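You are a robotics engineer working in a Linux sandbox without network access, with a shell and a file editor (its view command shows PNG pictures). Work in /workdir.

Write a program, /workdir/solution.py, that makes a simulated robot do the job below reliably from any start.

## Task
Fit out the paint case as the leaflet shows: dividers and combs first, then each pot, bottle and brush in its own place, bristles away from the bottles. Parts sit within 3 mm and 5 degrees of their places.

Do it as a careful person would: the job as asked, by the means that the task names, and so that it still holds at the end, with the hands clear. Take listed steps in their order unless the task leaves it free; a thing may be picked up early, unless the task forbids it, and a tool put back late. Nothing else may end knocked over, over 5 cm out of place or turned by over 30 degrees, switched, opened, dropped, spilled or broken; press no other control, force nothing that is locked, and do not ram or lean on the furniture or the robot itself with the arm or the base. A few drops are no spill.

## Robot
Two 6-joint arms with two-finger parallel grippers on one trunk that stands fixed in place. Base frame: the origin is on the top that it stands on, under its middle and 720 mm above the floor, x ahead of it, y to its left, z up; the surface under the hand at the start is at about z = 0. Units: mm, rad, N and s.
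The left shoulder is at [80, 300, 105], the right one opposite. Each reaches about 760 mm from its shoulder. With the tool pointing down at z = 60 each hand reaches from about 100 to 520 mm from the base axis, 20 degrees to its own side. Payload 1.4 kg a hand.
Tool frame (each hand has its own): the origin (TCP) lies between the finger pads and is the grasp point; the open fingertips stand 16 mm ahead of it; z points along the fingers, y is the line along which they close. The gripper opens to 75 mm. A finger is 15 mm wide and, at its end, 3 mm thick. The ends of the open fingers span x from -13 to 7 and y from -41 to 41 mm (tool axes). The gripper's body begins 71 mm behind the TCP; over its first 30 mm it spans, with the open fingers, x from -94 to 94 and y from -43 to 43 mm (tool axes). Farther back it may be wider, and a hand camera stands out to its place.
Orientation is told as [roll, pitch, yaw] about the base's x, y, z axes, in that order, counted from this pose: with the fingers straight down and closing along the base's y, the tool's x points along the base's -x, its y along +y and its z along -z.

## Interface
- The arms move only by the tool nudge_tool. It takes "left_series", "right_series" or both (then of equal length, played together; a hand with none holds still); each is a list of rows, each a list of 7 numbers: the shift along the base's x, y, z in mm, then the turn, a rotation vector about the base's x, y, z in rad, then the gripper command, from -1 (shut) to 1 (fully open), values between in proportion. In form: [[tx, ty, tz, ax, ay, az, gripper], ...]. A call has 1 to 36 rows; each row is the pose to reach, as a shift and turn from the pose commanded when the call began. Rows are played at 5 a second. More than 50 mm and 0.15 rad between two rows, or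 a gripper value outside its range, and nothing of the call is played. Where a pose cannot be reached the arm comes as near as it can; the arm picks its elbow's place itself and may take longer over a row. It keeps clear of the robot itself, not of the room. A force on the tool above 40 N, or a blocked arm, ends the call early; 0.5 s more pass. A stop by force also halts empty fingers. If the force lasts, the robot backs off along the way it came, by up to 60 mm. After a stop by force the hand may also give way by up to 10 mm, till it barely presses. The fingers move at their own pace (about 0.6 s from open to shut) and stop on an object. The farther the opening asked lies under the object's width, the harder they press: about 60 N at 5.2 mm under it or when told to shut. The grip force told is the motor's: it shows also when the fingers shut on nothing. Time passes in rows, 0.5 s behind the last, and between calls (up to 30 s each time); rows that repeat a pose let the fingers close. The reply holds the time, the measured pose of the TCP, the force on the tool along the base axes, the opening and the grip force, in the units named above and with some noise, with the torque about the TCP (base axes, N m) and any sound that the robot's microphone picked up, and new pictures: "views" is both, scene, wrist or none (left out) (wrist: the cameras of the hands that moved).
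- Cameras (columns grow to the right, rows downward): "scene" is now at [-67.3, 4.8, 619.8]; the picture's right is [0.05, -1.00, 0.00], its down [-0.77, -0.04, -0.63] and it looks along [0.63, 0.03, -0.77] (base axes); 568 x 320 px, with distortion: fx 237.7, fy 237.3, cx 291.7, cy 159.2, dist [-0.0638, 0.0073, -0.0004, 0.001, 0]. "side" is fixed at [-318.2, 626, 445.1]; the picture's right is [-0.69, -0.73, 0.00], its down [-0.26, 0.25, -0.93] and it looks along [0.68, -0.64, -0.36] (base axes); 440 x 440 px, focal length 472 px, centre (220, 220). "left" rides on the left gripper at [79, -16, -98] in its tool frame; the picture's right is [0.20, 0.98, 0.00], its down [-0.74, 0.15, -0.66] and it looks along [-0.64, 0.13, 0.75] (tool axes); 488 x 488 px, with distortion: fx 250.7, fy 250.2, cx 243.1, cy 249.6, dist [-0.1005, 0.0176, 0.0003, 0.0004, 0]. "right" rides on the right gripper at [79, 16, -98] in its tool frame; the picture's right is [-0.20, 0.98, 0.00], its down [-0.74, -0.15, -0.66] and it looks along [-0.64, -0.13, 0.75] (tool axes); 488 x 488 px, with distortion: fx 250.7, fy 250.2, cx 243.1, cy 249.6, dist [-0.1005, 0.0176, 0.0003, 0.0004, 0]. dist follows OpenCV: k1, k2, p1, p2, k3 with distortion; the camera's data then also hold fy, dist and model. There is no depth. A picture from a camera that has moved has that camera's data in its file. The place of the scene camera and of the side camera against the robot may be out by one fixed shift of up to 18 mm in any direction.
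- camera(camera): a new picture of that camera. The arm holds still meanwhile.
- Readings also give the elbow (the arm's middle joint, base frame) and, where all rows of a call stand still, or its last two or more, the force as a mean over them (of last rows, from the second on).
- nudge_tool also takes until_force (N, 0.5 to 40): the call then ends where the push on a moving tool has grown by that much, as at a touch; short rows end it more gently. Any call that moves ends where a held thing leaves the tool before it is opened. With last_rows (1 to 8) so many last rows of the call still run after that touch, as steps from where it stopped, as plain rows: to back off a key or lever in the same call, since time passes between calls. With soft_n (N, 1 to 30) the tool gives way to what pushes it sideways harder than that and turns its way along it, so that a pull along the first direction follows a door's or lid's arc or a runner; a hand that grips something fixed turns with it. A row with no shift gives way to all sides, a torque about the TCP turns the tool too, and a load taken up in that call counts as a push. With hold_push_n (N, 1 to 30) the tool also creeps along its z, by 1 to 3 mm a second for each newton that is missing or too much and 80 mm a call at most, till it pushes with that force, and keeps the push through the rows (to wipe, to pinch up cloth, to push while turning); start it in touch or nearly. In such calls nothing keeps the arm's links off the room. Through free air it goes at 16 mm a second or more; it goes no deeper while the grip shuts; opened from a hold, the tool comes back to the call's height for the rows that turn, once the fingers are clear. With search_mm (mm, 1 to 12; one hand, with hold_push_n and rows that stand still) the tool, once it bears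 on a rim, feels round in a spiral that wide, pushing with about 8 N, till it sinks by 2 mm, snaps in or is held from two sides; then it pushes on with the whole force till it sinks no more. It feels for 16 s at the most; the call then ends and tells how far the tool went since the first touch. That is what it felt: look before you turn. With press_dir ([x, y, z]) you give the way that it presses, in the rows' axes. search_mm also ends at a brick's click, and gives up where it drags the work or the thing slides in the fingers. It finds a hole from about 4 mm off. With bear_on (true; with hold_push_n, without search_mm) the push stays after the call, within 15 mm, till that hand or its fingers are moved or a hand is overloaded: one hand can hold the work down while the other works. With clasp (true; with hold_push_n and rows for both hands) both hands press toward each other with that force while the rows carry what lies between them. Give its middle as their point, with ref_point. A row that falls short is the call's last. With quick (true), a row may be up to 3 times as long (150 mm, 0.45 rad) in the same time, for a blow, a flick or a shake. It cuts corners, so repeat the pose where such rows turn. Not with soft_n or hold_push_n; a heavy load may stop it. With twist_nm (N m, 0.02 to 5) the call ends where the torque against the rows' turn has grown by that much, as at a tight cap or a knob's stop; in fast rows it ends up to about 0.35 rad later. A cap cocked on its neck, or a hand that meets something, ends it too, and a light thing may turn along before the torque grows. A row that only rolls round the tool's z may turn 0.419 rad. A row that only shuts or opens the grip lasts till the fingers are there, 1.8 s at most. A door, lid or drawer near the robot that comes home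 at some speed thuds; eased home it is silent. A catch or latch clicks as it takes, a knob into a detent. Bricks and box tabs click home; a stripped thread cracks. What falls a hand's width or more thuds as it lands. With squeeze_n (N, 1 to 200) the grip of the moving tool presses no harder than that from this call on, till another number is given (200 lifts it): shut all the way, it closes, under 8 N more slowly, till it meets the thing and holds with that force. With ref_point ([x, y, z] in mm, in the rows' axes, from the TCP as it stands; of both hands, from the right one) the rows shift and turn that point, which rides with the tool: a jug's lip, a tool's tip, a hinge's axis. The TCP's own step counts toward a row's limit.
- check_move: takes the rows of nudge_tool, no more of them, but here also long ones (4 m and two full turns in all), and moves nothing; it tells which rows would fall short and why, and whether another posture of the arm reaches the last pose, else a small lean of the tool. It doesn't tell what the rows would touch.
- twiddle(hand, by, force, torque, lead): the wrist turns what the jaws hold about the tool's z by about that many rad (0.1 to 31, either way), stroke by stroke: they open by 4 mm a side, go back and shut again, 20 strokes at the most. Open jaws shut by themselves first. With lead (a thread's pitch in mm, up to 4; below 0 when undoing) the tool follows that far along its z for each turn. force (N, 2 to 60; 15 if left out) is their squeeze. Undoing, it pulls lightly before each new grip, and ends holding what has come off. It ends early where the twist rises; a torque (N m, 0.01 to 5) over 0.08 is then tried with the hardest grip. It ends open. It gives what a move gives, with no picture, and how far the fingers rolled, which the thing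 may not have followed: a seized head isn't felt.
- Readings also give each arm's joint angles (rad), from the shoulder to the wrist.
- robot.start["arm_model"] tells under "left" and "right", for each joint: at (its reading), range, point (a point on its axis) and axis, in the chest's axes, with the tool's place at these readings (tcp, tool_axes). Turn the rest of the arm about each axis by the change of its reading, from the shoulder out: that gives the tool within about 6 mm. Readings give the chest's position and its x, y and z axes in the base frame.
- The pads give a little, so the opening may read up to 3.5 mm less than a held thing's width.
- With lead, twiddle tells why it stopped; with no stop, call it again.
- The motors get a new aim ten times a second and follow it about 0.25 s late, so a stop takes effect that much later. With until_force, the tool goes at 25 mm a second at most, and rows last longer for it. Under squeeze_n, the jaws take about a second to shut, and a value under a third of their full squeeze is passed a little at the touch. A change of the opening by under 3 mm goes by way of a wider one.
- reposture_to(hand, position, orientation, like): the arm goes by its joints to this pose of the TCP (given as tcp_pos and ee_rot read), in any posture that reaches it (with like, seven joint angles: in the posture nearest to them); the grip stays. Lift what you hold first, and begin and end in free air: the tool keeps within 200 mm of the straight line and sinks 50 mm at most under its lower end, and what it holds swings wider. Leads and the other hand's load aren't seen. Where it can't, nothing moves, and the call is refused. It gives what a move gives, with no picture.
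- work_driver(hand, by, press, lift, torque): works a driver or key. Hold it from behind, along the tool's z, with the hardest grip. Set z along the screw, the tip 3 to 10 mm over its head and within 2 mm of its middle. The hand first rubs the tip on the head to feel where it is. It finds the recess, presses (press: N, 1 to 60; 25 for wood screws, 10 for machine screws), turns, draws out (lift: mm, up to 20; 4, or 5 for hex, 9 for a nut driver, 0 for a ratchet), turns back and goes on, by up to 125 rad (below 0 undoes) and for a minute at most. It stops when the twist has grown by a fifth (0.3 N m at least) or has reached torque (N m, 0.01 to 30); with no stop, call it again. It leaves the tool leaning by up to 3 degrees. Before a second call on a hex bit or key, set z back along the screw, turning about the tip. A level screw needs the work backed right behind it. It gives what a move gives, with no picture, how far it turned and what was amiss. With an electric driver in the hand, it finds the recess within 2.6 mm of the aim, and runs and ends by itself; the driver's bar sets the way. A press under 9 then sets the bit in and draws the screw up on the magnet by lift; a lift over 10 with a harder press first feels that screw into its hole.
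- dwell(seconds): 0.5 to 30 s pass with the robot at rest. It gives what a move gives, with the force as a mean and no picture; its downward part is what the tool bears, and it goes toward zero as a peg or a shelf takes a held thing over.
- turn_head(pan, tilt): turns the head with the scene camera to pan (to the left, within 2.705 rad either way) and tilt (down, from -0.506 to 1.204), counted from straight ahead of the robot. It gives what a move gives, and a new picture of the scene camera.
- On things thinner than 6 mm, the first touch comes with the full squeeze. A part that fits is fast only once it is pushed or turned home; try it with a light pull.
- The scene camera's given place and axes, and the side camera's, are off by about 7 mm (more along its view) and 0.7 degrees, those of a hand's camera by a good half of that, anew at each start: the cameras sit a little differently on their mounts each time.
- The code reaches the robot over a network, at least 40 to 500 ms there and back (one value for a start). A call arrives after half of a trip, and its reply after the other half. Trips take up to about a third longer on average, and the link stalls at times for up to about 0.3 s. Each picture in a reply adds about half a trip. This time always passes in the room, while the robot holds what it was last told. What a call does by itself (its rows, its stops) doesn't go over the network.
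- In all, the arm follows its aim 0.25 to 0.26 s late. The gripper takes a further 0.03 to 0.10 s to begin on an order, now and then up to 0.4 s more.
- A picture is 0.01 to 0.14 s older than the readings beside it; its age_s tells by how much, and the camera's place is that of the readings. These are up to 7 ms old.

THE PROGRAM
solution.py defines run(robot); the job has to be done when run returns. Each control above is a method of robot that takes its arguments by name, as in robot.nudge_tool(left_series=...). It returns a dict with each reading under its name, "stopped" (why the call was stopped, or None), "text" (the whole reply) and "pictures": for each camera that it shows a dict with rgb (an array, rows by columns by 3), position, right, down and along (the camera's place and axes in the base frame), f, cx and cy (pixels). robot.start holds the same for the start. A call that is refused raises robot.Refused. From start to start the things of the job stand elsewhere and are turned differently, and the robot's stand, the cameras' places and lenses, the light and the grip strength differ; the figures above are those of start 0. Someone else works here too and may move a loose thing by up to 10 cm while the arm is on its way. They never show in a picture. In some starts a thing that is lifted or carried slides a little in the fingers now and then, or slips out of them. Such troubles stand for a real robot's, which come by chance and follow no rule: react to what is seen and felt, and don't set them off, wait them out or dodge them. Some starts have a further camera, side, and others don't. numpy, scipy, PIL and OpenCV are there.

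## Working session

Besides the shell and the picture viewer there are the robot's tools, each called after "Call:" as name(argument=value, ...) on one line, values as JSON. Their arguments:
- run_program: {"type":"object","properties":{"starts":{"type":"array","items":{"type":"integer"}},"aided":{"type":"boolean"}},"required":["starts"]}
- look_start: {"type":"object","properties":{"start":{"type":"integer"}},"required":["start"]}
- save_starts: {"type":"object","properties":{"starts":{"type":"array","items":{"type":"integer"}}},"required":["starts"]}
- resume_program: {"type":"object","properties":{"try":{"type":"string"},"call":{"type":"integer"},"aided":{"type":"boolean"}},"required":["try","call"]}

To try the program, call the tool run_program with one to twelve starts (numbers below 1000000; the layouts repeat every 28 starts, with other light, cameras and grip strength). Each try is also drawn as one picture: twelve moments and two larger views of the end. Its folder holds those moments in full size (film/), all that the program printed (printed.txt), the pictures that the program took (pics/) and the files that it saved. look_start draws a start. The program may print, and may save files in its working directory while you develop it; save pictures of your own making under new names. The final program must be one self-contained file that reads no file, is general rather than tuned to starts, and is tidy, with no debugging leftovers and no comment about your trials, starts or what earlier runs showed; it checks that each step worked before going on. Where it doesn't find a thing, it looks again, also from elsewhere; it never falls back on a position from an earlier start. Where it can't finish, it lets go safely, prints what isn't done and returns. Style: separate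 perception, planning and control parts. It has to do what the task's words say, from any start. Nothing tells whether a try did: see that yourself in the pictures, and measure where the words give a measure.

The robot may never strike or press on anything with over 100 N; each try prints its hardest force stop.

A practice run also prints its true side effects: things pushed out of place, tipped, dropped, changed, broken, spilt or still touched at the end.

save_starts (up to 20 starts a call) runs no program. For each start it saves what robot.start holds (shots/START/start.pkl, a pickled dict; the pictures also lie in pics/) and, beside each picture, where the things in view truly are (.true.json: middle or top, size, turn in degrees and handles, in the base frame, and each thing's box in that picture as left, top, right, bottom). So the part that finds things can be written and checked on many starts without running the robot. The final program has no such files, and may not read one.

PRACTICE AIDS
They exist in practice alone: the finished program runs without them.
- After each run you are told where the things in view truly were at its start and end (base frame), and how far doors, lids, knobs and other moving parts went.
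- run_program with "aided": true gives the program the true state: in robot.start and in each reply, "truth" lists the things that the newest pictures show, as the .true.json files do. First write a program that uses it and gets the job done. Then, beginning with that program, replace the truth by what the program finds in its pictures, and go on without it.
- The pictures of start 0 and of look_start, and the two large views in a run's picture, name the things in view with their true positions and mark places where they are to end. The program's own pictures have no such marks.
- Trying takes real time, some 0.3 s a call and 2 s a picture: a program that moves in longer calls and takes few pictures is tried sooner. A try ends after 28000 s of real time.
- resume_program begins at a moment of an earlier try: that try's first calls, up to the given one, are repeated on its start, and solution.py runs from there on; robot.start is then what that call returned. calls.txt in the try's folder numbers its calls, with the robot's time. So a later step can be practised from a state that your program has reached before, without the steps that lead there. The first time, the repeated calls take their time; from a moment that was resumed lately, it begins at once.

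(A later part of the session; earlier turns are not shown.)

```bash
cd /workdir; cat src/45* src/50*
```

```text
# =============================================================================
# Perception: fitting shapes to pictures
# =============================================================================

Sighting = collections.namedtuple("Sighting", "pose edges colour score shown")
NOTHING = Sighting(None, 0.0, 0.0, 0.0, 0.0)

# How well the poses of things are known: deviations along and about their own axes.
BEHIND_CASE = (20, 30, 3, 0.003, 0.02, 0.06)
IN_HAND = (6, 0.3, 7, 0.005, 0.12, 0.006)
AS_GRIPPED = (2.5, 0.3, 2.5, 0.005, 0.015, 0.006)
IN_OTHER_HAND = (5, 5, 4, 0.03, 0.03, 0.03)
IN_SLOT = (3, 1, 1, 0.08, 0.01, 0.02)
IN_PLACE = (2, 2, 3, 0.03, 0.03, 0.02)
NEAR_PLACE = (6, 6, 10, 0.12, 0.08, 0.08)
SEATED = (2.5, 2.5, 0.25, 0.002, 0.002, 0.006)


def resting_doubt(thing, attitude, shift=10.0, turn=0.08):
    """The deviations of a thing that rests on the table in an attitude."""
    up = np.abs(attitude[2, :3]) > 0.5
    return np.r_[np.where(up, 3, shift), np.where(up, turn, 0.01) * (1, 1, 0.1 if thing.round else 1)]


def fallen_doubt(thing):
    """The deviations of a part that is lodged any way up."""
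    sway = min(0.25, 14 / thing.shape.radius)
    return np.array([7, 7, 7, *((0.2, 0.2, 0.001) if thing.round else (0.25 if thing.flat else 0.001, sway, sway))])


def thinned(count, most):
    return RANDOM.permutation(count)[:most]


def visible_edges(view, shape, pose):
    """The shape's edge points and directions, in its own frame, that the view should show."""
    points, directions = shape.edges(apply(inverse(pose), view.eye))
    placed = apply(pose, points)
    length = view.normals(placed, directions @ pose[:3, :3].T)[2]
    keep = view.sees(placed) & (length * norm(placed - view.eye) > 0.2 * view.focal[0])
    return points[keep], directions[keep]


class Pattern:
    """What a view should show of a shape near a pose: edges, coloured points, and points just outside."""

    def __init__(self, view, shape, pose, most=120):
        self.view, self.pose, self.pivot = view, pose, shape.middle
        eye = apply(inverse(pose), view.eye)
        points, directions = visible_edges(view, shape, pose)
        beside = unit(np.cross(directions, points - eye)) * max(4, 2.5 * norm(shape.middle - eye) / view.focal[0])
        outside = np.vstack([points + beside, points - beside])
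        outside = outside[~shape.hides(eye, 3 * outside - 2 * eye, 1.5) & view.sees(apply(pose, outside))]
        self.outside = outside[thinned(len(outside), most // 2)]
        kept = thinned(len(points), most)
        self.points, self.directions = points[kept], directions[kept]
        facing = {name: own[~shape.hides(eye, own)] for name, own in shape.paint.items()}
        seen = {name: own[view.sees(apply(pose, own))] for name, own in facing.items()}
        total = sum(map(len, seen.values()))
        self.shown = total / max(1, sum(map(len, facing.values())))
        self.paint = {name: (len(own) / total, own[thinned(len(own), most // 2)])
                      for name, own in seen.items() if len(own)}
        self.enough = len(points) >= 12 and len(outside) > 0

    def mistaken(self, twins):
        """Whether the colour of a twin shows more than the shape's own."""
        for name in set(self.paint) & set(twins):
            pixels = self.view.project(apply(self.pose, self.paint[name][1]))
            shares = {twin: look_up(self.view.colour(twin), pixels).mean() for twin in twins}
            return max(shares.values()) > shares[name] + 0.15
        return False

    def score(self, motions, level):
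        """Agreement of edges, of colours, and of the table around, for each motion of the shape in its own frame."""
        view = self.view
        turns = (self.pose[:3, :3] @ Rotation.from_rotvec(motions[:, 3:]).as_matrix()).transpose(0, 2, 1)
        origins = apply(self.pose, motions[:, None, :3] + self.pivot)

        def pixels(points):
            return view.project((points - self.pivot) @ turns + origins)

        def share(maps, at, layers=0):
            return (look_up(maps, at, layers) * view.contains(at, 0)).mean(1)

        at = pixels(self.points)
        along = pixels(self.points + 0.1 * self.directions) - at
        layers = np.rint(np.arctan2(-along[..., 0], along[..., 1]) / np.pi * DIRECTIONS).astype(int) % DIRECTIONS
        around, colour = pixels(self.outside), np.zeros(len(motions))
        for name, (weight, points) in self.paint.items():
            maps = view.colour(name, level)
            colour += weight * (share(maps, pixels(points)) - 0.5 * share(maps, around))
        return share(view.edges(level), at, layers), colour, 0.3 * share(view.colour("grey", level), around)


def search(view, shape, pose, doubt, tint, modes=6):
    """The likeliest few motions (own frame) of a shape whose pose is known to within doubt, best first."""
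    pattern = Pattern(view, shape, pose)
    if not pattern.enough:
        return []
    pixels_per_mm = view.focal[0] / np.median(norm(apply(pose, pattern.points) - view.eye))
    lever = np.r_[np.ones(3), np.full(3, 0.6 * shape.radius)]
    blur = (doubt * lever).max() * pixels_per_mm

    def merit(steps, step):
        level = int(np.clip(np.log2(max(step * blur, 1) / 1.5), 0, LEVELS - 1))
        return (1, tint, tint) @ np.array(pattern.score(steps * doubt, level)) - 0.008 * (steps ** 2).sum(1)

    steps = 1.2 * RANDOM.normal(size=(int(np.clip(blur * 80, 200, 1500)), 6))
    steps, best = steps[np.argsort(-merit(steps, 0.3))], []
    while len(steps) and len(best) < modes:
        best.append(steps[0])
        steps = steps[norm((steps - steps[0]) * doubt * lever) * pixels_per_mm > max(0.5 * blur, 3)]
    best, step = np.array(best), 0.45
    while True:
        stride = np.minimum(step * blur / pixels_per_mm / (doubt * lever), 0.6)
        tries = best[:, None] + stride * RANDOM.normal(size=(len(best), 90, 6)) * np.linspace(0, 1.2, 90)[:, None]
        merits = merit(tries.reshape(-1, 6), step).reshape(len(best), -1)
        order = np.argsort(-merits.max(1))[:max(2, len(best) - 1)]
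        best, step = tries[np.arange(len(best)), merits.argmax(1)][order], step * 0.6
        if step * blur < 0.6:
            return best[:2] * doubt


def edge_step(view, placed, directions, reach, basis, rising=False):
    """How edge points move across the picture with a twist in the basis, how far they should, and their weights."""
    pixels, normals, _ = view.normals(placed, directions)
    offsets, strength = find_edges(view.tone, pixels, normals, reach, rising)
    slope = np.stack([((view.project(placed + 0.01 * axis) - pixels) * normals).sum(1) / 0.01
                      for axis in basis[:3, :3].T], 1)
    rates = np.c_[slope, np.cross(apply(inverse(basis), placed), slope)]
    return rates, offsets, strength / (strength + 5) * view.contains(pixels)


def robust_step(rates, offsets, weights, motion, doubt, reach):
    """The change of a motion that fits the edges, with the motion's size held by its doubt."""
    step = np.zeros(len(motion))
    for scale in (0.7, 0.4, 0.3, 0.3):
        trust = weights / (1 + ((offsets - rates @ step) / max(0.6, reach * scale)) ** 2) ** 2
        step = np.linalg.solve((rates.T * trust) @ rates + np.diag(doubt ** -2.0),
                               (rates.T * trust) @ offsets - motion / doubt ** 2)
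    return step


def fit(view, shape, pose, doubt, tint, motion):
    """Draws the shape's edges onto the picture's, beginning with a motion from the pose."""
    for reaches in ((4, 3, 3), (2.5, 2, 2, 1.5)):
        points, directions = visible_edges(view, shape, pose @ twist(motion, shape.middle))
        if len(points) < 12:
            return NOTHING
        for reach in reaches:
            now = pose @ twist(motion, shape.middle)
            basis = frame(apply(now, shape.middle), pose[:3, :3])
            rates, offsets, weights = edge_step(view, apply(now, points), directions @ now[:3, :3].T, reach, basis)
            motion = motion + robust_step(rates, offsets, weights, motion, doubt, reach)
    now = pose @ twist(motion, shape.middle)
    pattern = Pattern(view, shape, now, 400)
    if not pattern.enough or tint and pattern.mistaken(shape.twins):
        return NOTHING
    clear, colour, alone = np.ravel(pattern.score(np.zeros((1, 6)), 0))
    edges = np.mean((weights > 0) & (np.abs(offsets) < 1))
    score = clear + 0.5 * edges + tint * (colour + alone - 0.7 * (1 - pattern.shown))
    return Sighting(now, edges, colour, score - 0.008 * ((motion / doubt) ** 2).sum(), pattern.shown)


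def locate(view, shape, pose, doubt, tint=1.0):
    """The best sighting of a shape near a pose.

    doubt holds the six deviations in the shape's own frame; tint is how much colours count beside edges.
    """
    doubt = np.asarray(doubt, float)
    motions = [np.zeros(6), *search(view, shape, pose, doubt, tint)]
    return best_of([fit(view, shape, pose, doubt, tint, motion) for motion in motions])


def best_of(sightings):
    return max([NOTHING, *sightings], key=lambda sighting: sighting.score)


def hunches(view, shape, height, turns, area, count=16):
    """Poses on the table, within an area ((x0, x1), (y0, y1)), where the shape's colour has its footprint."""
    cell = 4.0
    colour = max(shape.paint, key=lambda name: len(shape.paint[name]))
    painted = shape.paint[colour]
    middle, tall = (painted.min(0) + painted.max(0)) / 2, np.ptp(painted[:, 2])
    xs, ys = (np.arange(*span, cell) for span in area)
    points = grid(xs, ys, [height + middle[2]])
    pixels, seen = view.project(points).reshape(len(xs), len(ys), 2), view.sees(points).reshape(len(xs), len(ys))
    match = seen * sample(view.colour(colour)[0], pixels)
    grey = np.where(seen, sample(view.colour("grey")[0], pixels), np.float32(0.5))
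    smear = 10 + 0.4 * tall
    reach = int((norm(np.ptp(painted[:, :2], axis=0)) / 2 + smear + 14) / cell)
    around = grid(*[np.arange(-reach, reach + 1) * cell] * 2)
    footprint = cKDTree((painted - middle)[:, :2])
    yaws = np.arange(0, np.pi, np.clip(12 / shape.radius, 0.08, 0.3)) if turns <= 2 else np.zeros(1)
    scores = []
    for yaw in yaws:
        beyond = footprint.query(around @ rot(yaw * Z)[:2, :2])[0].reshape(2 * reach + 1, -1)
        inner, outer = (mask / mask.sum() for mask in (beyond < 7, (beyond > smear) & (beyond < smear + 14)))
        filled = cv2.filter2D(match, -1, inner - 0.5 * outer, borderType=cv2.BORDER_CONSTANT)
        scores.append(filled * np.maximum(0.1 + cv2.filter2D(grey, -1, outer - 0.4 * inner), 0.02))
    scores, found = np.array(scores), []
    least = max(0.02, 0.2 * scores.max())
    while len(found) < count and scores.max() > least:
        k, i, j = np.unravel_index(scores.argmax(), scores.shape)
        found.append((xs[i], ys[j], yaws[k]))
        near = np.hypot(xs[:, None] - xs[i], ys - ys[j]) < max(25, 0.4 * shape.radius)
        scores[np.abs(np.sin(yaws - yaws[k])) < 0.45] *= ~near
    return [planar(x, y, yaw + flip, height) @ planar(*-middle[:2])
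            for x, y, yaw in found for flip in ((0, np.pi) if turns == 1 else (0,))]


def likeliest(view, shape, poses, doubt, count):
    """Sightings from the few most promising of many rough poses."""
    def promise(pose):
        pattern = Pattern(view, shape, pose, 50)
        if not pattern.enough:
            return 0.0
        return sum(pattern.score(RANDOM.normal(size=(300, 6)) * doubt, 1)).max() + 0.7 * pattern.shown

    return [locate(view, shape, pose, doubt) for pose in sorted(poses, key=promise, reverse=True)[:count]]


def hunt(view, clues, shape, thing, area, attitude=SAME):
    """Sightings of a thing's shape at rest anywhere in an area of the table. Hunches come from the view clues."""
    laid = Group([(shape, attitude)])
    height, turns = thing.resting(attitude, 0, 0, 0)[2, 3], thing.turns if attitude is SAME else 1
    poses = [pose @ attitude for pose in hunches(clues, laid, height, turns, area)]
    return likeliest(view, shape, poses, resting_doubt(thing, attitude, 7, 0.1), 4)


def hunt_fallen(view, clues, thing, area):
    """Sightings of a part that lies any way up in an area, on the table or on something."""
    shape = thing.shape
    if thing.round:
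        marks = [pose @ frame(shape.middle) for z in (-6, 16, 36) for pose in hunches(clues, shape, z, 24, area, 2)]
        rings = ((0, 1), (0.8, 6), (np.pi / 2, 10), (2.35, 5), (np.pi, 1))
        turns = [tilt * axis for tilt, count in rings for axis in circle(count)]
    else:
        laid = Group([(shape, ROLLED[1] @ frame(-shape.middle))])
        marks = [pose for z in (5, 18, 32, 48) for pose in hunches(clues, laid, z, thing.turns, area, 3)]
        turns = np.outer(np.arange(8 if thing.flat else 1), np.pi / 4 * X)
    poses = [mark @ frame(rotation=rot(turn)) @ frame(-shape.middle) for mark in marks for turn in turns]
    doubt = fallen_doubt(thing)
    sightings = likeliest(view, shape, poses, doubt, 6)
    return sightings + [locate(view, shape, seen.pose, doubt) for seen in sightings if seen.edges > 0.6]

# =============================================================================
# Perception: where a hand and its camera truly are
# =============================================================================

# The outline of a finger as the hand's camera sees it: (x, y outward from the pad, z).
FINGER_OUTLINE = np.array([[(6.4, 2.4, 15.3), (6.1, 3.65, 10), (6.2, 7.4, -11.6), (6.3, 20.2, -42)],
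                           [(-3.9, 0, 15.3), (-10.8, 0, 10), (-25.2, 0, -11.6), (-42.6, 0, -42)]])


def finger_edges(opening):
    """Points and directions of both fingers' outlines, running so that the dark finger is on one side."""
    points, directions = [], []
    for side in (-1, 1):
        outer, inner = (FINGER_OUTLINE + opening / 2 * Y) * (1, side, 1)
        line = np.vstack([outer[::-1], inner])[::-side]
        for a, b in zip(line, line[1:]):
            points.append(spread(a, b, 2.0))
            directions.append(np.tile(unit(b - a), (len(points[-1]), 1)))
    return np.vstack(points), np.vstack(directions)


def fit_mount(pictures, opening, hand):
    """The camera's pose in the tool frame, from the fingers in pictures taken at one opening."""
    nominal = CAMERA_MOUNT[hand]
    view = View(dict(pictures[0], rgb=np.mean([picture["rgb"] for picture in pictures], 0)), nominal)
    points, directions = finger_edges(opening)
    doubt, basis = np.array([4, 4, 5, 0.004, 0.004, 0.004]), frame(nominal[:3, 3])
    results = []
    for shift in grid((-4, 0, 4), (-4, 0, 4), (-6, 0, 6)):
        motion = np.r_[nominal[:3, :3] @ shift, 0, 0, 0]
        for reach in (9, 6, 4, 3, 2, 2):
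            moved = twist(motion, basis[:3, 3])
            rates, offsets, weights = edge_step(view, apply(moved, points), directions @ moved[:3, :3].T,
                                                reach, basis, rising=True)
            motion = motion + robust_step(rates, offsets, 3 * weights, motion, doubt, reach)
        results.append((np.mean(weights * np.exp(-(offsets / 0.7) ** 2)), motion))
    return inverse(twist(max(results, key=lambda result: result[0])[1], basis[:3, 3])) @ nominal


class Calibration:
    """Turns an arm's joint readings into true poses. It is learnt from views of the case."""

    def __init__(self, hand):
        self.hand, self.mount = hand, CAMERA_MOUNT[hand]
        self.base, self.offsets, self.flange = np.eye(4), np.zeros(6), np.eye(4)

    def tool(self, q):
        return self.base @ forward(q + self.offsets, self.hand) @ self.flange

    def joints(self, tool):
        """The readings at which the tool truly has this pose, or None."""
        q = joint_angles(inverse(self.base) @ tool @ inverse(self.flange), self.hand)
        return None if q is None else q - self.offsets

    def learn(self, sightings, case, doubt):
        """Fits sightings (joints, the case in the camera's frame). Gives the case's pose and the misfits."""
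        def misfits(values):
            self.offsets, self.flange = values[:6], twist(values[6:12])
            zeroing = difference(forward(HOME + self.offsets, self.hand), forward(HOME, self.hand))[:3]
            self.base = frame(zeroing + values[12:15])
            moved = case @ planar(*values[15:])
            return np.array([difference(self.tool(q), moved @ inverse(self.mount @ seen)) * (1, 1, 1, 200, 200, 200)
                             for q, seen in sightings])

        doubts = np.r_[[0.01] * 3, [0.04] * 3, [1.0] * 3, [0.007] * 3, [3.0] * 3, doubt]
        fitted = least_squares(lambda values: np.r_[misfits(values * doubts).ravel(), values], np.zeros(18),
                               loss="soft_l1", f_scale=2.0, diff_step=1e-3, max_nfev=25).x * doubts
        return case @ planar(*fitted[15:]), np.abs(misfits(fitted)).max(1)
```

```bash
cd /workdir; cat src/55* src/60*
```

```text
# =============================================================================
# Perception: what stands where
# =============================================================================

AREA = ((-20, 620), (-650, 900))
WORKPLACE = 490  # how far it reaches to either side of the case
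ANY_BRUSH = brush_shape()


def convincing(sighting):
    """Whether a sighting from a hand's camera can be acted on."""
    return sighting.edges > 0.55 and sighting.score > 1.1 or sighting.edges > 0.67 and sighting.score > 0.8


def striking(sighting):
    """Whether it is good enough for a thing that might be anywhere."""
    return sighting.edges > 0.7 and sighting.score > 1.45


def at_rest(thing, pose):
    """How a thing would rest near a pose, and the doubt about that. A part may be lodged any way up."""
    if thing.round and pose[2, 2] < 0.95:
        pose = pose @ planar(0, 0, np.arctan2(-pose[2, 1], -pose[2, 0]))
    for attitude in thing.attitudes:
        resting = thing.resting(attitude, *apply(pose, thing.shape.middle)[:2], heading(pose @ inverse(attitude)))
        gaps = apply(pose, thing.shape.corners) - apply(resting, thing.shape.corners)
        if not thing.kind or gaps[:, 2].mean() < 9 and norm(gaps - gaps.mean(0)).max() < 6:
            return resting, resting_doubt(thing, attitude)
    return pose, fallen_doubt(thing)


def right_way_round(view, thing, sighting):
    """Tries the half turns of a flat part that may have tumbled, since they differ only in the notches."""
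    if not thing.flat or sighting.edges < 0.5 or not (thing.dropped or thing.fallen(sighting.pose)):
        return sighting
    turns = [twist(np.r_[0, 0, 0, np.pi * axis], thing.shape.middle) for axis in (0 * X, X, Y, Z)]
    return best_of([locate(view, thing.shape, sighting.pose @ turn, IN_PLACE) for turn in turns[:4 // thing.turns]])


class World:
    """All that is known of the things."""

    def __init__(self):
        self.case, self.leaflet = Thing("case", CASE), Thing("leaflet", LEAFLET_ROOM)
        self.stand, self.rack = Thing("stand", STAND, 2), Thing("divider rack", RACK, 2)
        self.brush_rack = Thing("brush rack", BRUSH_RACK)
        self.parts, self.decoys = leaflet_parts(), []
        self.area, self.bounds = AREA, [(TRUNK, SAME), (WALL, SAME)]
        self.things = [self.case, self.leaflet, self.rack, self.stand, self.brush_rack, *self.parts]
        for kind, holder, seats in (("long", self.stand, [planar(0, 0, 0, 5)]), ("brush", self.brush_rack, BRUSH_SEATS),
                                    ("short", self.rack, [planar(0, y, 0, 5) for y in RACK_SLOTS])):
            for part, seat in zip(self.of_kind(kind), seats):
                part.holder, part.seat, part.sure = holder, seat, True

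    def of_kind(self, kind):
        return [part for part in self.parts if part.kind == kind]

    def contents(self, holder):
        return [part for part in self.parts if part.holder is holder]

    def assembly(self, thing, without=None):
        """The shape of a thing with all that it holds. The order of the brushes on their rack is left open."""
        members = [(ANY_BRUSH if thing is self.brush_rack else part.shape, part.seat)
                   for part in self.contents(thing) if part is not without]
        return Group([(thing.shape, SAME), *members]) if members else thing.shape

    def solids(self, without=()):
        without = list(without)
        return [(thing.shape, thing.pose) for thing in self.things if thing.known and thing not in without]

    def standing(self):
        return [thing for thing in self.things if thing.holder is None]

    def settled(self, thing):
        """The things that are sure, apart from one and what it holds."""
        return [other for other in self.things
                if other.known and thing not in (other, other.holder) and (other.holder or other).sure]

    def possible(self, thing, pose):
        """Whether a thing in this pose would be within the workplace, and stick well into nothing that is sure."""
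        middle = thing.shape.middle
        core = apply(pose, middle + (thing.bulk - middle) * (0.9, 0.2 if thing.flat else 0.8, 0.8))
        inside = [other.shape.distance(apply(inverse(other.pose), core)) < -1.5 for other in self.settled(thing)]
        within_area = all(low < at < high for at, (low, high) in zip(apply(pose, middle), self.area))
        return within_area and np.any([core[:, 2] < -6, *inside], 0).mean() < 0.15

    def seek(self, view, thing, area, close=True):
        """The best sighting of a thing anywhere in an area. Only a close view can tell how a part is lodged."""
        shape = self.assembly(thing)
        solids = [(other.shape, other.pose) for other in self.settled(thing) if other is not self.case]
        clues = view.covered(solids + [(LEAFLET, self.leaflet.pose)] if self.leaflet.known else solids)
        sightings = hunt(view, clues, shape, thing, area)
        if thing.kind and not any(striking(seen) and self.possible(thing, seen.pose) for seen in sightings):
            if close:
                sightings += [seen for seen in hunt_fallen(view, clues, thing, area) if seen.edges > 0.75]
            elif thing.dropped and len(thing.attitudes) > 1:
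                sightings += hunt(view, clues, shape, thing, area, thing.attitudes[1])
        best = best_of([seen for seen in sightings if seen.pose is not None and self.possible(thing, seen.pose)])
        return right_way_round(view, thing, best) if close else best

    def survey(self, view):
        """Looks for the things that aren't known in a picture from the head."""
        for shape, pose in self.decoys:
            view.cover(shape, pose)
        for thing in self.things:
            if thing.known:
                view.cover(LEAFLET if thing is self.leaflet else thing.shape, thing.pose)
        later = {"bottle": 1, "comb": 2}
        for thing in sorted(self.missing(), key=lambda thing: later.get(thing.kind, 0)):
            if thing is not self.leaflet:
                shape, sighting = self.assembly(thing), self.seek(view, thing, self.area, close=False)
            elif self.case.known:
                poses = [self.case.pose @ planar(135, y) for y in (0, -60)]
                shape, sighting = LEAFLET, best_of([locate(view, LEAFLET, pose, BEHIND_CASE) for pose in poses])
            else:
                continue
            if sighting.score > 1.15:
                note("found", thing.name, sighting.pose[:3, 3], sighting.edges, sighting.score)
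                self.stand_up(thing, sighting.pose)
                view.cover(shape, sighting.pose)

    def stand_up(self, thing, pose):
        """Notes a thing as resting on the table; of a rack's two turns, the one that faces away from the robot."""
        pose = at_rest(thing, pose)[0]
        thing.put(pose @ planar(0, 0, np.pi) if thing is self.rack and pose[0, 0] < 0 else pose)
        if thing is self.case:
            self.area = AREA[0], about(pose[1, 3], 2 * WORKPLACE)
            self.bounds = [(TRUNK, SAME), (WALL, SAME), (NEXT_DOOR, planar(*pose[:2, 3]))]

    def forget(self, thing):
        """Notes that a thing isn't where it was thought to be."""
        if thing.known and not thing.holder:
            self.decoys.append((self.assembly(thing), thing.pose))
        thing.holder = thing.seat = None

    def sort_brushes(self, view):
        """Tells by their colours where the brushes lie on their rack, and which way round."""
        rack, brushes = self.brush_rack, self.contents(self.brush_rack)
        flip = twist(np.array([0, 0, 0, 0, 0, np.pi]), BRUSH_RACK.middle)
        jitter = RANDOM.normal(size=(100, 6)) * (3, 1, 1, 0, 0, 0.01)

        def merit(brush, seat):
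            pattern = Pattern(view, brush.shape, rack.pose @ seat)
            return sum(pattern.score(jitter, 0)).max() if pattern.enough else 0.0

        options = {(brush, k): max(((merit(brush, way), way) for way in (seat, flip @ BRUSH_SEATS[-1 - k])),
                                   key=lambda option: option[0])
                   for brush in brushes for k, seat in enumerate(BRUSH_SEATS)}
        order = max(itertools.permutations(range(len(BRUSH_SEATS)), len(brushes)),
                    key=lambda slots: sum(options[pair][0] for pair in zip(brushes, slots)))
        for pair in zip(brushes, order):
            pair[0].seat = options[pair][1]
        note("brushes", order, np.array([[options[b, y][0] for y in range(4)] for b in brushes]).ravel(), [b.seat[0, 0] for b in brushes])

    def free_places(self, part):
        taken = [other.place for other in self.contents(self.case) if other is not part]
        return [place for place in part.places if all(norm((place - other)[:3, 3]) > 1 for other in taken)]

    def missing(self):
        return [thing for thing in self.standing() if not thing.known]

    def correct(self, case):
        """Moves all that stands on the table along with a better pose of the case."""
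        change = case @ inverse(self.case.pose)
        change = frame(apply(change, self.case.pose[:3, 3]) - self.case.pose[:3, 3])
        for thing in self.standing():
            if thing.known:
                thing.put(change @ thing.pose)
        self.case.put(case)


# =============================================================================
# Planning: room to move
# =============================================================================

AMPLE = 40.0
LINK_RADIUS, UPPER_ARM_RADIUS = 42.0, 35.0
FINGER_BULK = {side: shape.cloud(6) for side, shape in FINGERS.items()}
PALM_BULK = PALM.cloud(18)
TUCKED = np.array([0, 0.05, 1.55, 1.4, np.pi / 2, 0])
PARKED = np.array([-2.2, 0.5, 1.15, 1.4, np.pi / 2, 0])


class Room:
    """Tells how far an arm, with its load, keeps from everything else.

    The other arm is parked, unless its posture and opening are given.
    """

    def __init__(self, world, arm, opening, load=None, seat=None, without=(), other=(PARKED, FULL_OPENING)):
        self.arm = arm
        solids = [*world.solids([load, *without]), *world.bounds, (SHOULDER[arm.hand], SAME),
                  (SHOULDER_ROOM[arm.other.hand], SAME), *arm.other.solids(*other)]
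        self.solids = [(shape, inverse(pose)) for shape, pose in solids]
        self.balls = np.array([(*apply(pose, shape.middle), shape.radius) for shape, pose in solids])
        camera = CAMERA_MOUNT[arm.hand][:3, 3]
        bracket = np.linspace(camera + (3, 0, -3), (0, 0, -110), 4)
        plain = [points + side * opening / 2 * Y for side, points in FINGER_BULK.items()] + [PALM_BULK]
        if load:
            plain.append(apply(seat, load.bulk))
        self.points = np.vstack([bracket, *plain])
        self.radii = np.r_[[20.0] * len(bracket), np.zeros(len(self.points) - len(bracket))]
        # A few hubs stand for the points around them, to rule most of them out quickly.
        self.hubs = np.unique(np.floor(self.points / 45), axis=0, return_index=True)[1]
        spans, self.hub_of = cKDTree(self.points[self.hubs]).query(self.points)
        self.spans = spans + self.radii

    def at(self, q):
        joints = chain(q, self.arm.hand)[1]
        links = np.vstack([np.linspace(joints[2], joints[3], 5), joints[4]])
        points = apply(self.arm.calibration.tool(q), self.points)
        hubs = np.vstack([points[self.hubs], links])
        above = np.minimum(points[:, 2], from_line(points, *joints[1:3]) - UPPER_ARM_RADIUS)
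        least = min(AMPLE, (above - self.radii).min(), links[:, 2].min() - LINK_RADIUS)
        gaps = norm(self.balls[:, None, :3] - hubs).min(1) - self.balls[:, 3] - self.spans.max()
        for shape, back in itertools.compress(self.solids, gaps < least):
            distances = shape.distance(apply(back, hubs))
            if shape is not SHOULDER[self.arm.hand]:
                least = min(least, distances[-len(links):].min() - LINK_RADIUS)
            near = distances[self.hub_of] - self.spans < least
            if near.any():
                least = min(least, (shape.distance(apply(back, points[near])) - self.radii[near]).min())
        return least

    def along(self, postures):
        """The least room along postures, as far as the first that has none."""
        least = AMPLE
        for q in postures:
            least = min(least, self.at(q)) if least > 0 else least
        return least

    def from_body(self, q):
        """How far the hand keeps from the trunk, the shoulders and its own upper arm."""
        tool, joints = chain(q, self.arm.hand)
        points = apply(tool, self.points)
        gaps = [shape.distance(points) for shape in (TRUNK, *SHOULDER.values())]
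        gaps.append(from_line(points, *joints[1:3]) - UPPER_ARM_RADIUS)
        return (np.min(gaps, 0) - self.radii).min()


def steps_between(a, b, hand, shift, turn):
    """Postures from a (left out) to b, no farther apart at the tool than shift and turn."""
    poses = [forward(q, hand) for q in np.linspace(a, b, 7)]
    motions = np.array([difference(*pair) for pair in zip(poses, poses[1:])])
    turning = max(6 * norm(motions[:, 3:]).max(), np.abs(b - a).max())
    count = int(max(6 * norm(motions[:, :3]).max() / shift, turning / turn)) + 1
    return list(np.linspace(a, b, count + 1)[1:])


def stopovers(arm, start, goal):
    """Growing sets of postures by way of which an arm may get from one posture to another."""
    shoulder, ends = np.eye(6)[1], (start, goal)
    tucks = [np.r_[q[0], TUCKED[1:]] for q in ends]
    postures = [q - lift * shoulder for q in (*ends, *tucks) for lift in (0.12, 0.25, 0.4)]
    yield postures
    postures += [arm.calibration.joints(raised(arm.calibration.tool(q), up)) for q in ends for up in (40, 90, 150)]
    for _ in range(3):
        for share in RANDOM.uniform(-0.3, 1.3, 25).clip(0, 1):
            near = start + share * (goal - start) + RANDOM.normal(size=6) * (0.25, 0.2, 0.3, 0.25, 0.15, 0.5)
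            postures.append(near - 0.2 * shoulder)
        yield [q for q in postures if joint_margin(q) > 0.1]


def shortest_way(postures, clear):
    """The shortest chain of postures from the first to the second whose legs are all clear, or None."""
    lengths = norm((postures[:, None] - postures) * (2, 2, 2, 1, 1, 0.7)) + 0.05
    while True:
        way, onward = [0], dijkstra(lengths, indices=1, return_predecessors=True)[1]
        while way[-1] > 1 or way == [0]:
            way.append(onward[way[-1]])
        if way[-1] < 0:
            return None
        blocked = next(((a, b) for a, b in zip(way, way[1:]) if not clear(*map(tuple, postures[sorted((a, b))]))), None)
        if blocked is None:
            return postures[way]
        lengths[blocked] = lengths[blocked[::-1]] = np.inf


def plan_route(room, goal):
    """Postures that lead from where the arm is to the goal by a clear way, or else None.

    Near its ends the way may be as narrow as they are. Where there is no other, a narrower way will do.
    """
    arm, ends = room.arm, (room.arm.q, goal)
    at_ends = np.array([room.at(q) for q in ends])
< truncated lines 288-386 >
...[2, :3] @ part.shape.size) / 2
        tips = (x * min(part.shape.size[0] / 2 - 6, 67.5), 0, max(0.7 - half + 7 * abs(np.sin(lean)), half - 11))
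        grips.append((2 * lean ** 2, frame(middle) @ inverse(attitude) @ backed_off(hand_pose(tips, yaw, lean), 15.5)))
    return grips


def meeting_poses(giver, grip, onward):
    """Poses in the air in which two hands can hold a part, each from its own side."""
    side = np.sign(giver.base[1])
    u, _, v = np.linalg.svd(np.outer((0, -side, -1), grip[:3, 2]) + np.outer((0, side, -1), onward[:3, 2]))
    turn = u @ np.diag([1, 1, np.linalg.det(u @ v)]) @ v
    return [frame(position, rot(RANDOM.normal(size=3) * 0.4) @ turn) @ frame(-onward[:3, 3])
            for position in RANDOM.uniform((200, -90, 150), (400, 90, 260), (80, 3))]


def narrowness(clear):
    return 0.04 * max(0.0, 8 - clear) ** 2 if clear >= 0.2 else np.inf


def best_stance(room, courses, grip, wanted=None):
    """The cost and the first pose of the best of a part's courses. It is gripped or let go at that pose.

    At the course's last pose, the hand's camera should see the points that are wanted.
    """
    arm, rated = room.arm, []
    for course in courses:
        tools = [pose @ grip for pose in course]
        if tools[0][2, 2] < -0.3 and strain(arm.calibration.joints(tools[0])) < np.inf:
            postures = [arm.calibration.joints(tool) for tool in (backed_off(tools[0], LOOK_BACK), *tools)]
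            cost = max(map(strain, postures))
            if cost < np.inf:
                for snag in arm.snags:
                    cost += max(0.0, 1.5 - 3 * norm(postures[:2] - snag).min())
                    cost += 0.7 * (norm(difference(arm.calibration.tool(snag), tools[0])[:3]) < 90)
                if wanted is not None:
                    cost += 4 * max(0.0, 0.5 - in_field(tools[-1] @ arm.calibration.mount, wanted).mean())
                rated.append((cost, course[0], postures))
    best = (np.inf, None)
    for cost, pose, postures in sorted(rated, key=lambda row: row[0]):
        if cost >= best[0]:
            break
        cost += narrowness(room.along([postures[1], postures[0], *postures[2:], *np.linspace(*postures[:2], 5)[2:4]]))
        if cost < best[0]:
            from_body = min(map(room.from_body, postures[:2]))
            cost += 0.03 * max(0.0, 54 - from_body)
            doubtful = from_body < 90 and (arm.snags or arm.other.snags)
            if cost < best[0] and (not doubtful or arm.admits(*postures[:2])):
                best = cost, pose
    return best


def fittest(ways, stance, count=6):
    """The few best of the ways (cost, arm, grip) to take a stance, each with the stance's cost and pose."""
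    rated = [(cost + own, arm, grip, pose) for cost, arm, grip in ways for own, pose in [stance(arm, grip)]]
    return sorted((way for way in rated if way[0] < np.inf), key=lambda way: way[0])[:count]


class MovePlanner:
    """Chooses the arm, the grip and the stances that bring a part to its place, or to a spot on the way."""

    def __init__(self, world, arms, part):
        self.world, self.arms, self.part, case = world, arms, part, world.case.pose
        self.rooms = functools.cache(lambda arm, span: Room(world, arm, span + part.gap, without=[part]))
        self.ways = sorted(((cost, arm, grip) for arm in arms for cost, grip in grips_of(part)), key=lambda way: way[0])
        self.entries = {arm: [case @ [place, way_in(part, place, side_of(arm, case @ place))[0].poses[0], over(part, place)]
                              for place in turned(part, [part.place])] for arm in arms}
        self.landmarks = apply(case, CASE.edge_points[::20])

    def room(self, arm, grip):
        return self.rooms(arm, self.part.span(grip))

    def standing(self, arm, grip, pose=None):
        """The best stance at the part, where it is or in another pose."""
        poses = turned(self.part, [self.part.pose if pose is None else pose])
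        return best_stance(self.room(arm, grip), [(own, raised(own, LIFT)) for own in poses], grip)

    def fitting(self, arm, grip):
        return best_stance(self.room(arm, grip), self.entries[arm], grip, self.landmarks)

    def direct(self):
        best = NO_TRANSFER
        for cost, arm, grip in self.ways:
            taking, source = self.standing(arm, grip) if cost < best.cost else (np.inf, None)
            if cost + taking < best.cost:
                leaving, target = self.fitting(arm, grip)
                if cost + taking + leaving < best.cost:
                    best = Transfer(cost + taking + leaving, arm, grip, source, target, False)
        return best

    def above_table(self, ways):
        """Those of the ways that suit the part as it stands on the table."""
        def clear(arm, grip):
            room = self.room(arm, grip)
            return (apply(grip, room.points)[:, 2] - room.radii).min() + self.part.rest

        return [(cost, arm, grip) for cost, arm, grip in ways if clear(arm, grip) > 0.3 + 5 * self.part.round]

    def relay(self, ways, takers, attitude=SAME):
        """A transfer in one of the ways to a free spot, where the part rests in an attitude and the takers can grip it."""
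        part, givers = self.part, fittest(ways, self.standing)
        if not givers or not takers:
            return NO_TRANSFER

        def rough(spot, cost, arm, grip, _):
            tools = [raised(spot @ turn @ grip, 50) for turn in part.symmetries[::1 + part.turns // 8]]
            return cost + min([np.inf] + [strain(arm.calibration.joints(tool)) for tool in tools if tool[2, 2] < -0.55])

        spots = sorted(free_spots(self.world, part, attitude),
                       key=lambda spot: sum(min(rough(spot, *way) for way in group) for group in (givers, takers)))
        best = NO_TRANSFER
        for count, spot in enumerate(spots[:30]):
            if count >= 6 and best.arm:
                break
            onward = min(cost + self.standing(arm, grip, spot)[0] for cost, arm, grip, _ in takers)
            for cost, arm, grip, source in givers:
                leaving, target = self.standing(arm, grip, spot) if cost + onward < best.cost else (np.inf, None)
                if cost + leaving + onward < best.cost:
                    best = Transfer(cost + leaving + onward, arm, grip, source, target, True)
        return best

    def righting(self, takers):
        """A transfer that stands a fallen part up, or else lays it where that can be done."""
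        ways = [(cost, arm, grip) for arm in self.arms for cost, grip in righting_grips()]
        upright = self.above_table(ways)
        standing_up = self.relay(upright, takers)
        slanted = [(*way, None) for way in upright if way[0] < 0.01 and way[2][2, 2] > -0.75]
        laying = NO_TRANSFER if standing_up.cost < RELAY_COST + 2 else self.relay(ways, slanted, LYING)
        return laying if laying.cost + 2 * RELAY_COST < standing_up.cost else standing_up

    def meeting(self, giver, grip, onward):
        """The cost and the pose of the best meeting in the air, at which the other hand takes the part."""
        part, taker, span = self.part, giver.other, self.part.span(grip)

        def postures(pose):
            return [arm.calibration.joints(backed_off(pose @ own, back))
                    for arm, own in ((giver, grip), (taker, onward)) for back in (0, LOOK_BACK)]

        rated = sorted(((sum(map(strain, postures(pose))) / 2, pose) for pose in meeting_poses(giver, grip, onward)),
                       key=lambda row: row[0])
        for cost, pose in itertools.takewhile(lambda row: row[0] < np.inf, rated[:4]):
            giving, _, *taking = postures(pose)
            room = Room(self.world, giver, span, part, inverse(grip), other=(taking[1], part.width))
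            if room.at(giving) > HANDS_APART:
                clear = Room(self.world, taker, part.width + part.gap, without=[part], other=(giving, span)).along(taking)
                if clear > HANDS_APART:
                    return cost + 0.05 * (AMPLE - clear), pose
        return np.inf, None

    def passing(self):
        """A transfer that lifts a fallen flat part and hands it to the other arm, the right way up."""
        ways = [(cost, arm, grip) for arm in self.arms for cost, grip in passing_grips(self.part)]
        givers, best = fittest(ways, self.standing, 10), NO_TRANSFER
        takers = [(cost + min(self.fitting(arm, grip)[0], RELAY_COST + 2), arm, grip) for cost, arm, grip in self.ways
                  if any(arm is giver[1].other for giver in givers)]
        pairs = sorted(itertools.product(givers, takers), key=lambda pair: pair[0][0] + pair[1][0])
        for (cost, giver, grip, source), (own, taker, onward) in pairs:
            if taker is not giver and cost + own + 1.5 < best.cost and norm((grip - onward)[:3, 3]) > 30:
                meeting, pose = self.meeting(giver, grip, onward)
                if cost + own + meeting < best.cost:
                    best = Transfer(cost + own + meeting, giver, grip, source, pose, True, onward)
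        return best

    def best(self):
        part, direct = self.part, self.direct()
        if direct.cost < RELAY_COST + 1:
            return direct
        ways, fallen = self.above_table(self.ways), not part.holder and part.fallen(part.pose)
        takers = fittest(ways, self.fitting)
        relay = self.righting(takers) if part.round and part.fallen(part.pose) else self.relay(ways, takers)
        if part.flat and fallen and relay.cost > RELAY_COST:
            relay = min(relay, self.passing(), key=lambda transfer: transfer.cost)
        return relay if relay.cost + RELAY_COST < direct.cost else direct


def plan_setting_down(world, part):
    """A free spot on the table, near the hand, where the held part can be stood or else laid; or None."""
    planner, stances = MovePlanner(world, [part.holder], part), []
    for attitude in part.attitudes:
        for spot in sorted(free_spots(world, part, attitude), key=lambda spot: norm(difference(part.pose, spot)[:2])):
            stances.append(planner.standing(part.holder, part.grip, spot))
            if sum(cost < np.inf for cost, _ in stances) == 15:
                break
        if any(cost < np.inf for cost, _ in stances):
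            return min(stances, key=lambda stance: stance[0])[1]
    return None


def free_spots(world, part, attitude, count=150):
    """Poses on the table in which the part would rest clear of all else: well clear, where there is room for that."""
    solids = [(shape, inverse(pose)) for shape, pose in [*world.solids([part]), *world.bounds]]
    right, left = np.clip((-420, 560), *about(world.case.pose[1, 3], 2 * (WORKPLACE - 130)))
    spots = []
    for margin in (35, 15):
        for x, y, yaw in RANDOM.uniform((120, right, -np.pi), (500, left, np.pi), (10 * count * (len(spots) < 10), 3)):
            pose = part.resting(attitude, x, y, yaw)
            bulk = apply(pose, part.bulk[::max(1, len(part.bulk) // 40)])
            if len(spots) < count and right < bulk[:, 1].min() and bulk[:, 1].max() < left:
                if all(shape.distance(apply(back, bulk)).min() > margin for shape, back in solids):
                    spots.append(pose)
    return spots


def turned(thing, poses):
    return [pose @ symmetry for pose in poses for symmetry in thing.symmetries]


# =============================================================================
# Planning: the way into a place
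# =============================================================================

# A step leads a part through poses in the case. It has worked once the part's point at mark is no more than
# slack too high. Until then it is begun anew, moved aside by each of the shifts.
Step = collections.namedtuple("Step", "poses mark slack shifts")


def side_of(arm, pose):
    return 1 if arm.base[1] > pose[1, 3] else -1


def over(part, place):
    return raised(place, part.mouth - place[2, 3] + HOVER)


def way_in(part, place, side):
    """The steps that lead a part well into its place; the first is in free air.

    A tight part goes in tipped, so that one edge finds the slot and the slope draws the rest after it.
    It is tipped towards the arm, whose side of the place is given. A soft arm that bears on something
    drifts outward, so the outer corner leads.
    """
    axes = levelled(place, 0) if part.kind == "bottle" else planar(*place[:2, 3])
    corner = {"long": (-2.5, 139 * side, 0), "short": (33.5, 2.5 * side, 0), "comb": (48, 6 * side, 0),
              "bottle": (16, 0, 0)}.get(part.kind, (0, 0, 0))
    foot = raised(axes, place[2, 3])

    def about_corner(motion):
        return foot @ twist(np.array(motion, float), corner) @ inverse(foot)

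    def at(height, x=0.0, y=0.0, tip_x=0.0, tip_y=0.0, yaw=0.0):
        """The corner so high above the mouth and so far aside; tips lower the +x end and the arm's side."""
        return about_corner((x, side * y, part.mouth + height - place[2, 3], -side * tip_y, tip_x, side * yaw)) @ place

    def step(*poses, mark=corner, slack=3.0, shifts=()):
        return Step(poses, apply(inverse(place) @ foot, mark), slack, shifts)

    def either_way(*motions):
        return [about_corner(size * sign * np.array(motion)) for size in (2, 4) for motion in motions for sign in (1, -1)]

    along_x, along_y = (1, 0, 0, 0, 0, 0), (0, 1, 0, 0, 0, 0)
    if part.kind == "long":
        far = (-2.5, -139 * side, 0)
        inward = [about_corner((x, -side * y, 0, 0, 0, 0)) for x, y in ((0, 2), (2, 1), (-2, 1), (4, 3), (-4, 3))]
        return [step(at(3, 1.2, -2.2, -0.2, 0.045)),
                step(at(-6, 1.2, -2.2, -0.2, 0.045), slack=3.5, shifts=inward),
                step(at(-5, 0, 1.5, -0.16, 0.025), at(-5, 0, 1.5, -0.16, -0.01, 0.005), at(-8, 0, 1, -0.06, -0.01),
                     mark=far, slack=6, shifts=[about_corner((0, 2 * side, 0, 0, 0, 0)), *either_way((0, 0, 0, 0, 0, 0.004))]),
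                step(at(-16), mark=far, slack=6)]
    if part.kind == "short":
        return [step(at(3, -2.2, -1.2, 0, 0.18)),
                step(at(-7.5, -2.2, -1.2, 0, 0.14), slack=4.2, shifts=either_way(along_y, along_x)),
                step(at(-10, -1), at(-14, 1.5), at(-24, 1), slack=4, shifts=either_way(along_x))]
    if part.kind == "comb":
        return [step(at(3, -2.5, -1.2, 0.045, 0.12)),
                step(at(-6.5, -2.5, -1.2, 0.045, 0.12), slack=4, shifts=either_way(along_y, along_x)),
                step(at(-6.5, 2, 0, 0.045, 0.06), at(-8.5, 1.5), mark=(-48, 0, 0), slack=5,
                     shifts=either_way(along_x, (0, 0, 0, 0, 0, 0.01)))]
    if part.kind == "bottle":
        return [step(at(3, -1.5, 0, 0.1)),
                step(at(-3, -1.5, 0, 0.1), at(-11, 0.5, 0, 0.06), slack=5, shifts=either_way(along_x, along_y))]
    if part.kind == "pot":
        return [step(at(4)), step(at(-11), slack=5, shifts=either_way(along_y, along_x))]
    return [step(at(4)), step(at(-6), slack=5.5, shifts=either_way(along_x))]
```

```bash
cd /workdir; sed -n 150,165p src/20*; sed -n 1,110p src/30*
```

```text
    def hides(self, eye, points, grow=-0.05, but=None):
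        hidden = np.zeros(len(points), bool)
        for shape, pose in (member for member in self.members if member is not but):
            back = inverse(pose)
            hidden[~hidden] = shape.hides(apply(back, eye), apply(back, points[~hidden]), grow)
        return hidden

    def edges(self, eye):
        points, directions = [], []
        for member in self.members:
            shape, pose = member
            own, along = shape.edges(apply(inverse(pose), eye))
            seen = ~self.hides(eye, apply(pose, own), -1.5 * BEVEL, but=member)
            points.append(apply(pose, own[seen]))
            directions.append(along[seen] @ pose[:3, :3].T)
        return np.vstack(points), np.vstack(directions)

# =============================================================================
# Geometry: the things of the job, and the robot's bulk
# =============================================================================

ANY = (-200, 200)
RIM, FLOOR, GROOVE_FLOOR, BLOCK_TOP = 44.0, 12.0, 5.0, 30.0
LONG_SLOT = 36.8
CROSS_SLOTS = (90, 45, 0, -45, -90)
GROOVES = (60, -35)
POT_CELLS = {"red": 113.6, "orange": 67.5, "yellow": 22.5, "green": -22.5, "blue": -67.5, "purple": -113.6}
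BOTTLE_HOLES = {"brown": -8.1, "oil": -59.1}
BRUSH_NOTCHES = {"black": 3, "blue": -21, "green": -45, "red": -69}


def about(middle, width):
    return middle - width / 2, middle + width / 2


def post(*levels):
    """An upright convex body from (x, y, z, radius) levels."""
    return np.vstack([(x, y, z) + radius * circle(12) for x, y, z, radius in levels])


CASE = Blocks([[(-95, 95), (-145, 145), (0, RIM)]],
              [[(-85, 85), (-88, 135), (FLOOR, 60)], [(17.8, 85), (-135, 135), (FLOOR, 60)],
               [(-85, 85), (-135, 135), (BLOCK_TOP, 60)], [about(LONG_SLOT, 5.8), (-139.4, 139.4), (FLOOR, 60)],
               *[[(17.8, 89.4), about(y, 5.8), (FLOOR, 60)] for y in CROSS_SLOTS],
               *[[(-81.4, 15.4), about(y, 12.8), (GROOVE_FLOOR, 60)] for y in GROOVES]],
              [(x, -111, BLOCK_TOP, 16.6) for x in BOTTLE_HOLES.values()]).painted("red wood")
LONG_DIVIDER = Blocks([[(-139, 139), (-2.5, 2.5), (0, 30)]],
                      [[about(x, 5.8), ANY, (14.6, 60)] for x in CROSS_SLOTS]).painted("pale wood")
SHORT_DIVIDER = Blocks([[(-33.5, 33.5), (-2.5, 2.5), (0, 30)]],
                       [[about(-18.5, 5.8), ANY, (-9, 15.4)]], spacing=2).painted("pale wood")
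COMB = Blocks([[(-48, 48), (-6, 6), (0, 30)]],
              [[about(x, 11), ANY, (21, 60)] for x in (-36, -12, 12, 36)], spacing=2.5).painted("dark wood")
STAND = Blocks([[(-30, 30), (-16, 16), (0, 13.5)]], [[ANY, (-3.4, 3.4), (5, 60)]]).painted("pale wood")
RACK_SLOTS = (72, 36, 0, -36, -72)
RACK = Blocks([[(-32, 32), (-84, 84), (0, 13.5)]],
              [[ANY, about(y, 6.8), (5, 60)] for y in RACK_SLOTS]).painted("wood")
BRUSH_SEATS = [planar(2.9, y, 0, 20) for y in (-54, -18, 18, 54)]
BRUSH_RACK = Blocks([[(-58.3, 41.5), (-68, 68), (0, 5)], *[[about(x, 10), (-68, 68), (0, 20)] for x in (-53.3, 36.5)]],
                    [[ANY, about(seat[1, 3], 10), (15.6, 60)] for seat in BRUSH_SEATS]).painted("wood")


def pot_shape(colour):
    shape = Turned([[(17.2, 0), (18.1, 2.5), (18.1, 41), (17.7, 43)], [(17.7, 43), (17.7, 55.5), (14.8, 56.4)]],
                   [(17.3, 0.4), (17.72, 43.3), (17.8, 55.5), (14.87, 56.45)])
    shape.twins = list(POT_CELLS)
    return shape.painted(lambda x, y, z: colour if z < 42 or np.hypot(x, y) < 14 else "black" if z > 44 else "")


def bottle_shape(colour, cap):
    shape = Turned([[(15.2, 0), (16.1, 2.5), (16.1, 50), (7.6, 60)], [(10.4, 60), (10.4, 74)]],
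                   [(15.4, 0.4), (10.45, 60.2), (10.5, 73.8)])
    return shape.painted(lambda x, y, z: cap if z > 61 else colour if z < 52 else "")


def brush_shape(colour=""):
    """Its axis is x, with the bristles towards +x."""
    neck = {"red": 1.4, "blue": 3.4, "black": 4.1}.get(colour, 2.8)
    shape = Turned([[(1.9, -95), (4.25, -72), (4.3, 49), (neck, 70)], [(neck, 70), (neck + 0.75, 78), (0.55, 95)]],
                   [(1.9, -95), (4.35, 44), (neck, 70)], turn=rot(np.pi / 2 * Y))
    return shape.painted(lambda x, y, z: colour if x < 42 else "pale wood" if 72 < x < 88 else "")


def leaflet_shape():
    """The leaning sheet, with the origin under the middle of its foot."""
    sheet = Blocks([[(0, 1.5), (-210, 210), (0, 297)]], spacing=8).painted("white")
    return Group([(sheet, frame(rotation=rot(0.436 * Y)))])


LEAFLET = leaflet_shape()
LEAFLET_ROOM = Solid([[(x, y, z) for y in (-210, 210) for x, z in ((0, 0), (126, 270), (200, 0), (200, 270))]])

FINGER_LEVELS = ((15.5, -4, 2.6), (-12, -26, 7.4), (-50, -48, 24), (-62, -52, 26))  # z, far x, thickness
FINGERS = {side: Solid([[(x, side * y, z) for z, far, thick in levels for x in (far, 7) for y in (0, thick)]
                        for levels in (FINGER_LEVELS[:2], FINGER_LEVELS[1:])]) for side in (-1, 1)}
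PALM = Solid([grid((-90, 9), (-48, 48), (-60, -85)), post((-44, 0, -85, 34), (-44, 0, -195, 34))])
TRUNK = Solid([post((0, 0, 0, 52), (0, 0, 50, 52), (0, 0, 105, 36)), post((0, 0, 100, 24), (-130, 0, 560, 24)),
               *[post((60, y, 0, 38), (60, y, 60, 38)) for y in (-300, 300)],
               *[grid((24, 96), about(y, 202), (0, 3)) for y in (-300, 300)]])
WALL = Solid([grid((660, 900), (-900, 900), (0, 900))])
NEXT_DOOR = Solid([grid((80, 400), (-1200, -610), (0, 280))])  # the next workplace's leaflet, from the case
SHOULDER, SHOULDER_ROOM = ({hand: Solid([post((60, y, 45, 55 + gap), (60, y, 165 + gap, 60 + gap))])
                            for hand, y in zip(HANDS, (300, -300))} for gap in (-6, 22))


def gripper_shape(opening):
    fingers = [(shape, frame(side * opening / 2 * Y)) for side, shape in FINGERS.items()]
    return Group([*fingers, (PALM, SAME)])


def arm_solids(hand, q, tool, opening):
    """The links, the camera and the gripper of an arm, each with its pose."""
    joints = chain(q, hand)[1]
    ball = np.vstack([np.eye(3), -np.eye(3), unit(grid(*[(-1, 1)] * 3))])
    links = Solid([np.vstack([a + 48 * ball, b + 48 * ball]) for a, b in zip(joints[:4], joints[1:])])
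    camera = Solid([np.vstack([end + 22 * ball for end in (CAMERA_MOUNT[hand][:3, 3], -110 * Z)])])
    return [(links, SAME), (camera, tool), *((shape, tool @ pose) for shape, pose in gripper_shape(opening).members)]


LYING = frame(rotation=rot(np.pi / 2 * Y))
ROLLED = [frame(rotation=rot(quarters * np.pi / 2 * X)) for quarters in (0, 1, -1, 2)]


class Thing:
    """Something on the table. Its seat is its pose in its holder (a thing or an arm), or in the world.

    It is sure once it has been seen from close by, till something tells otherwise.
```

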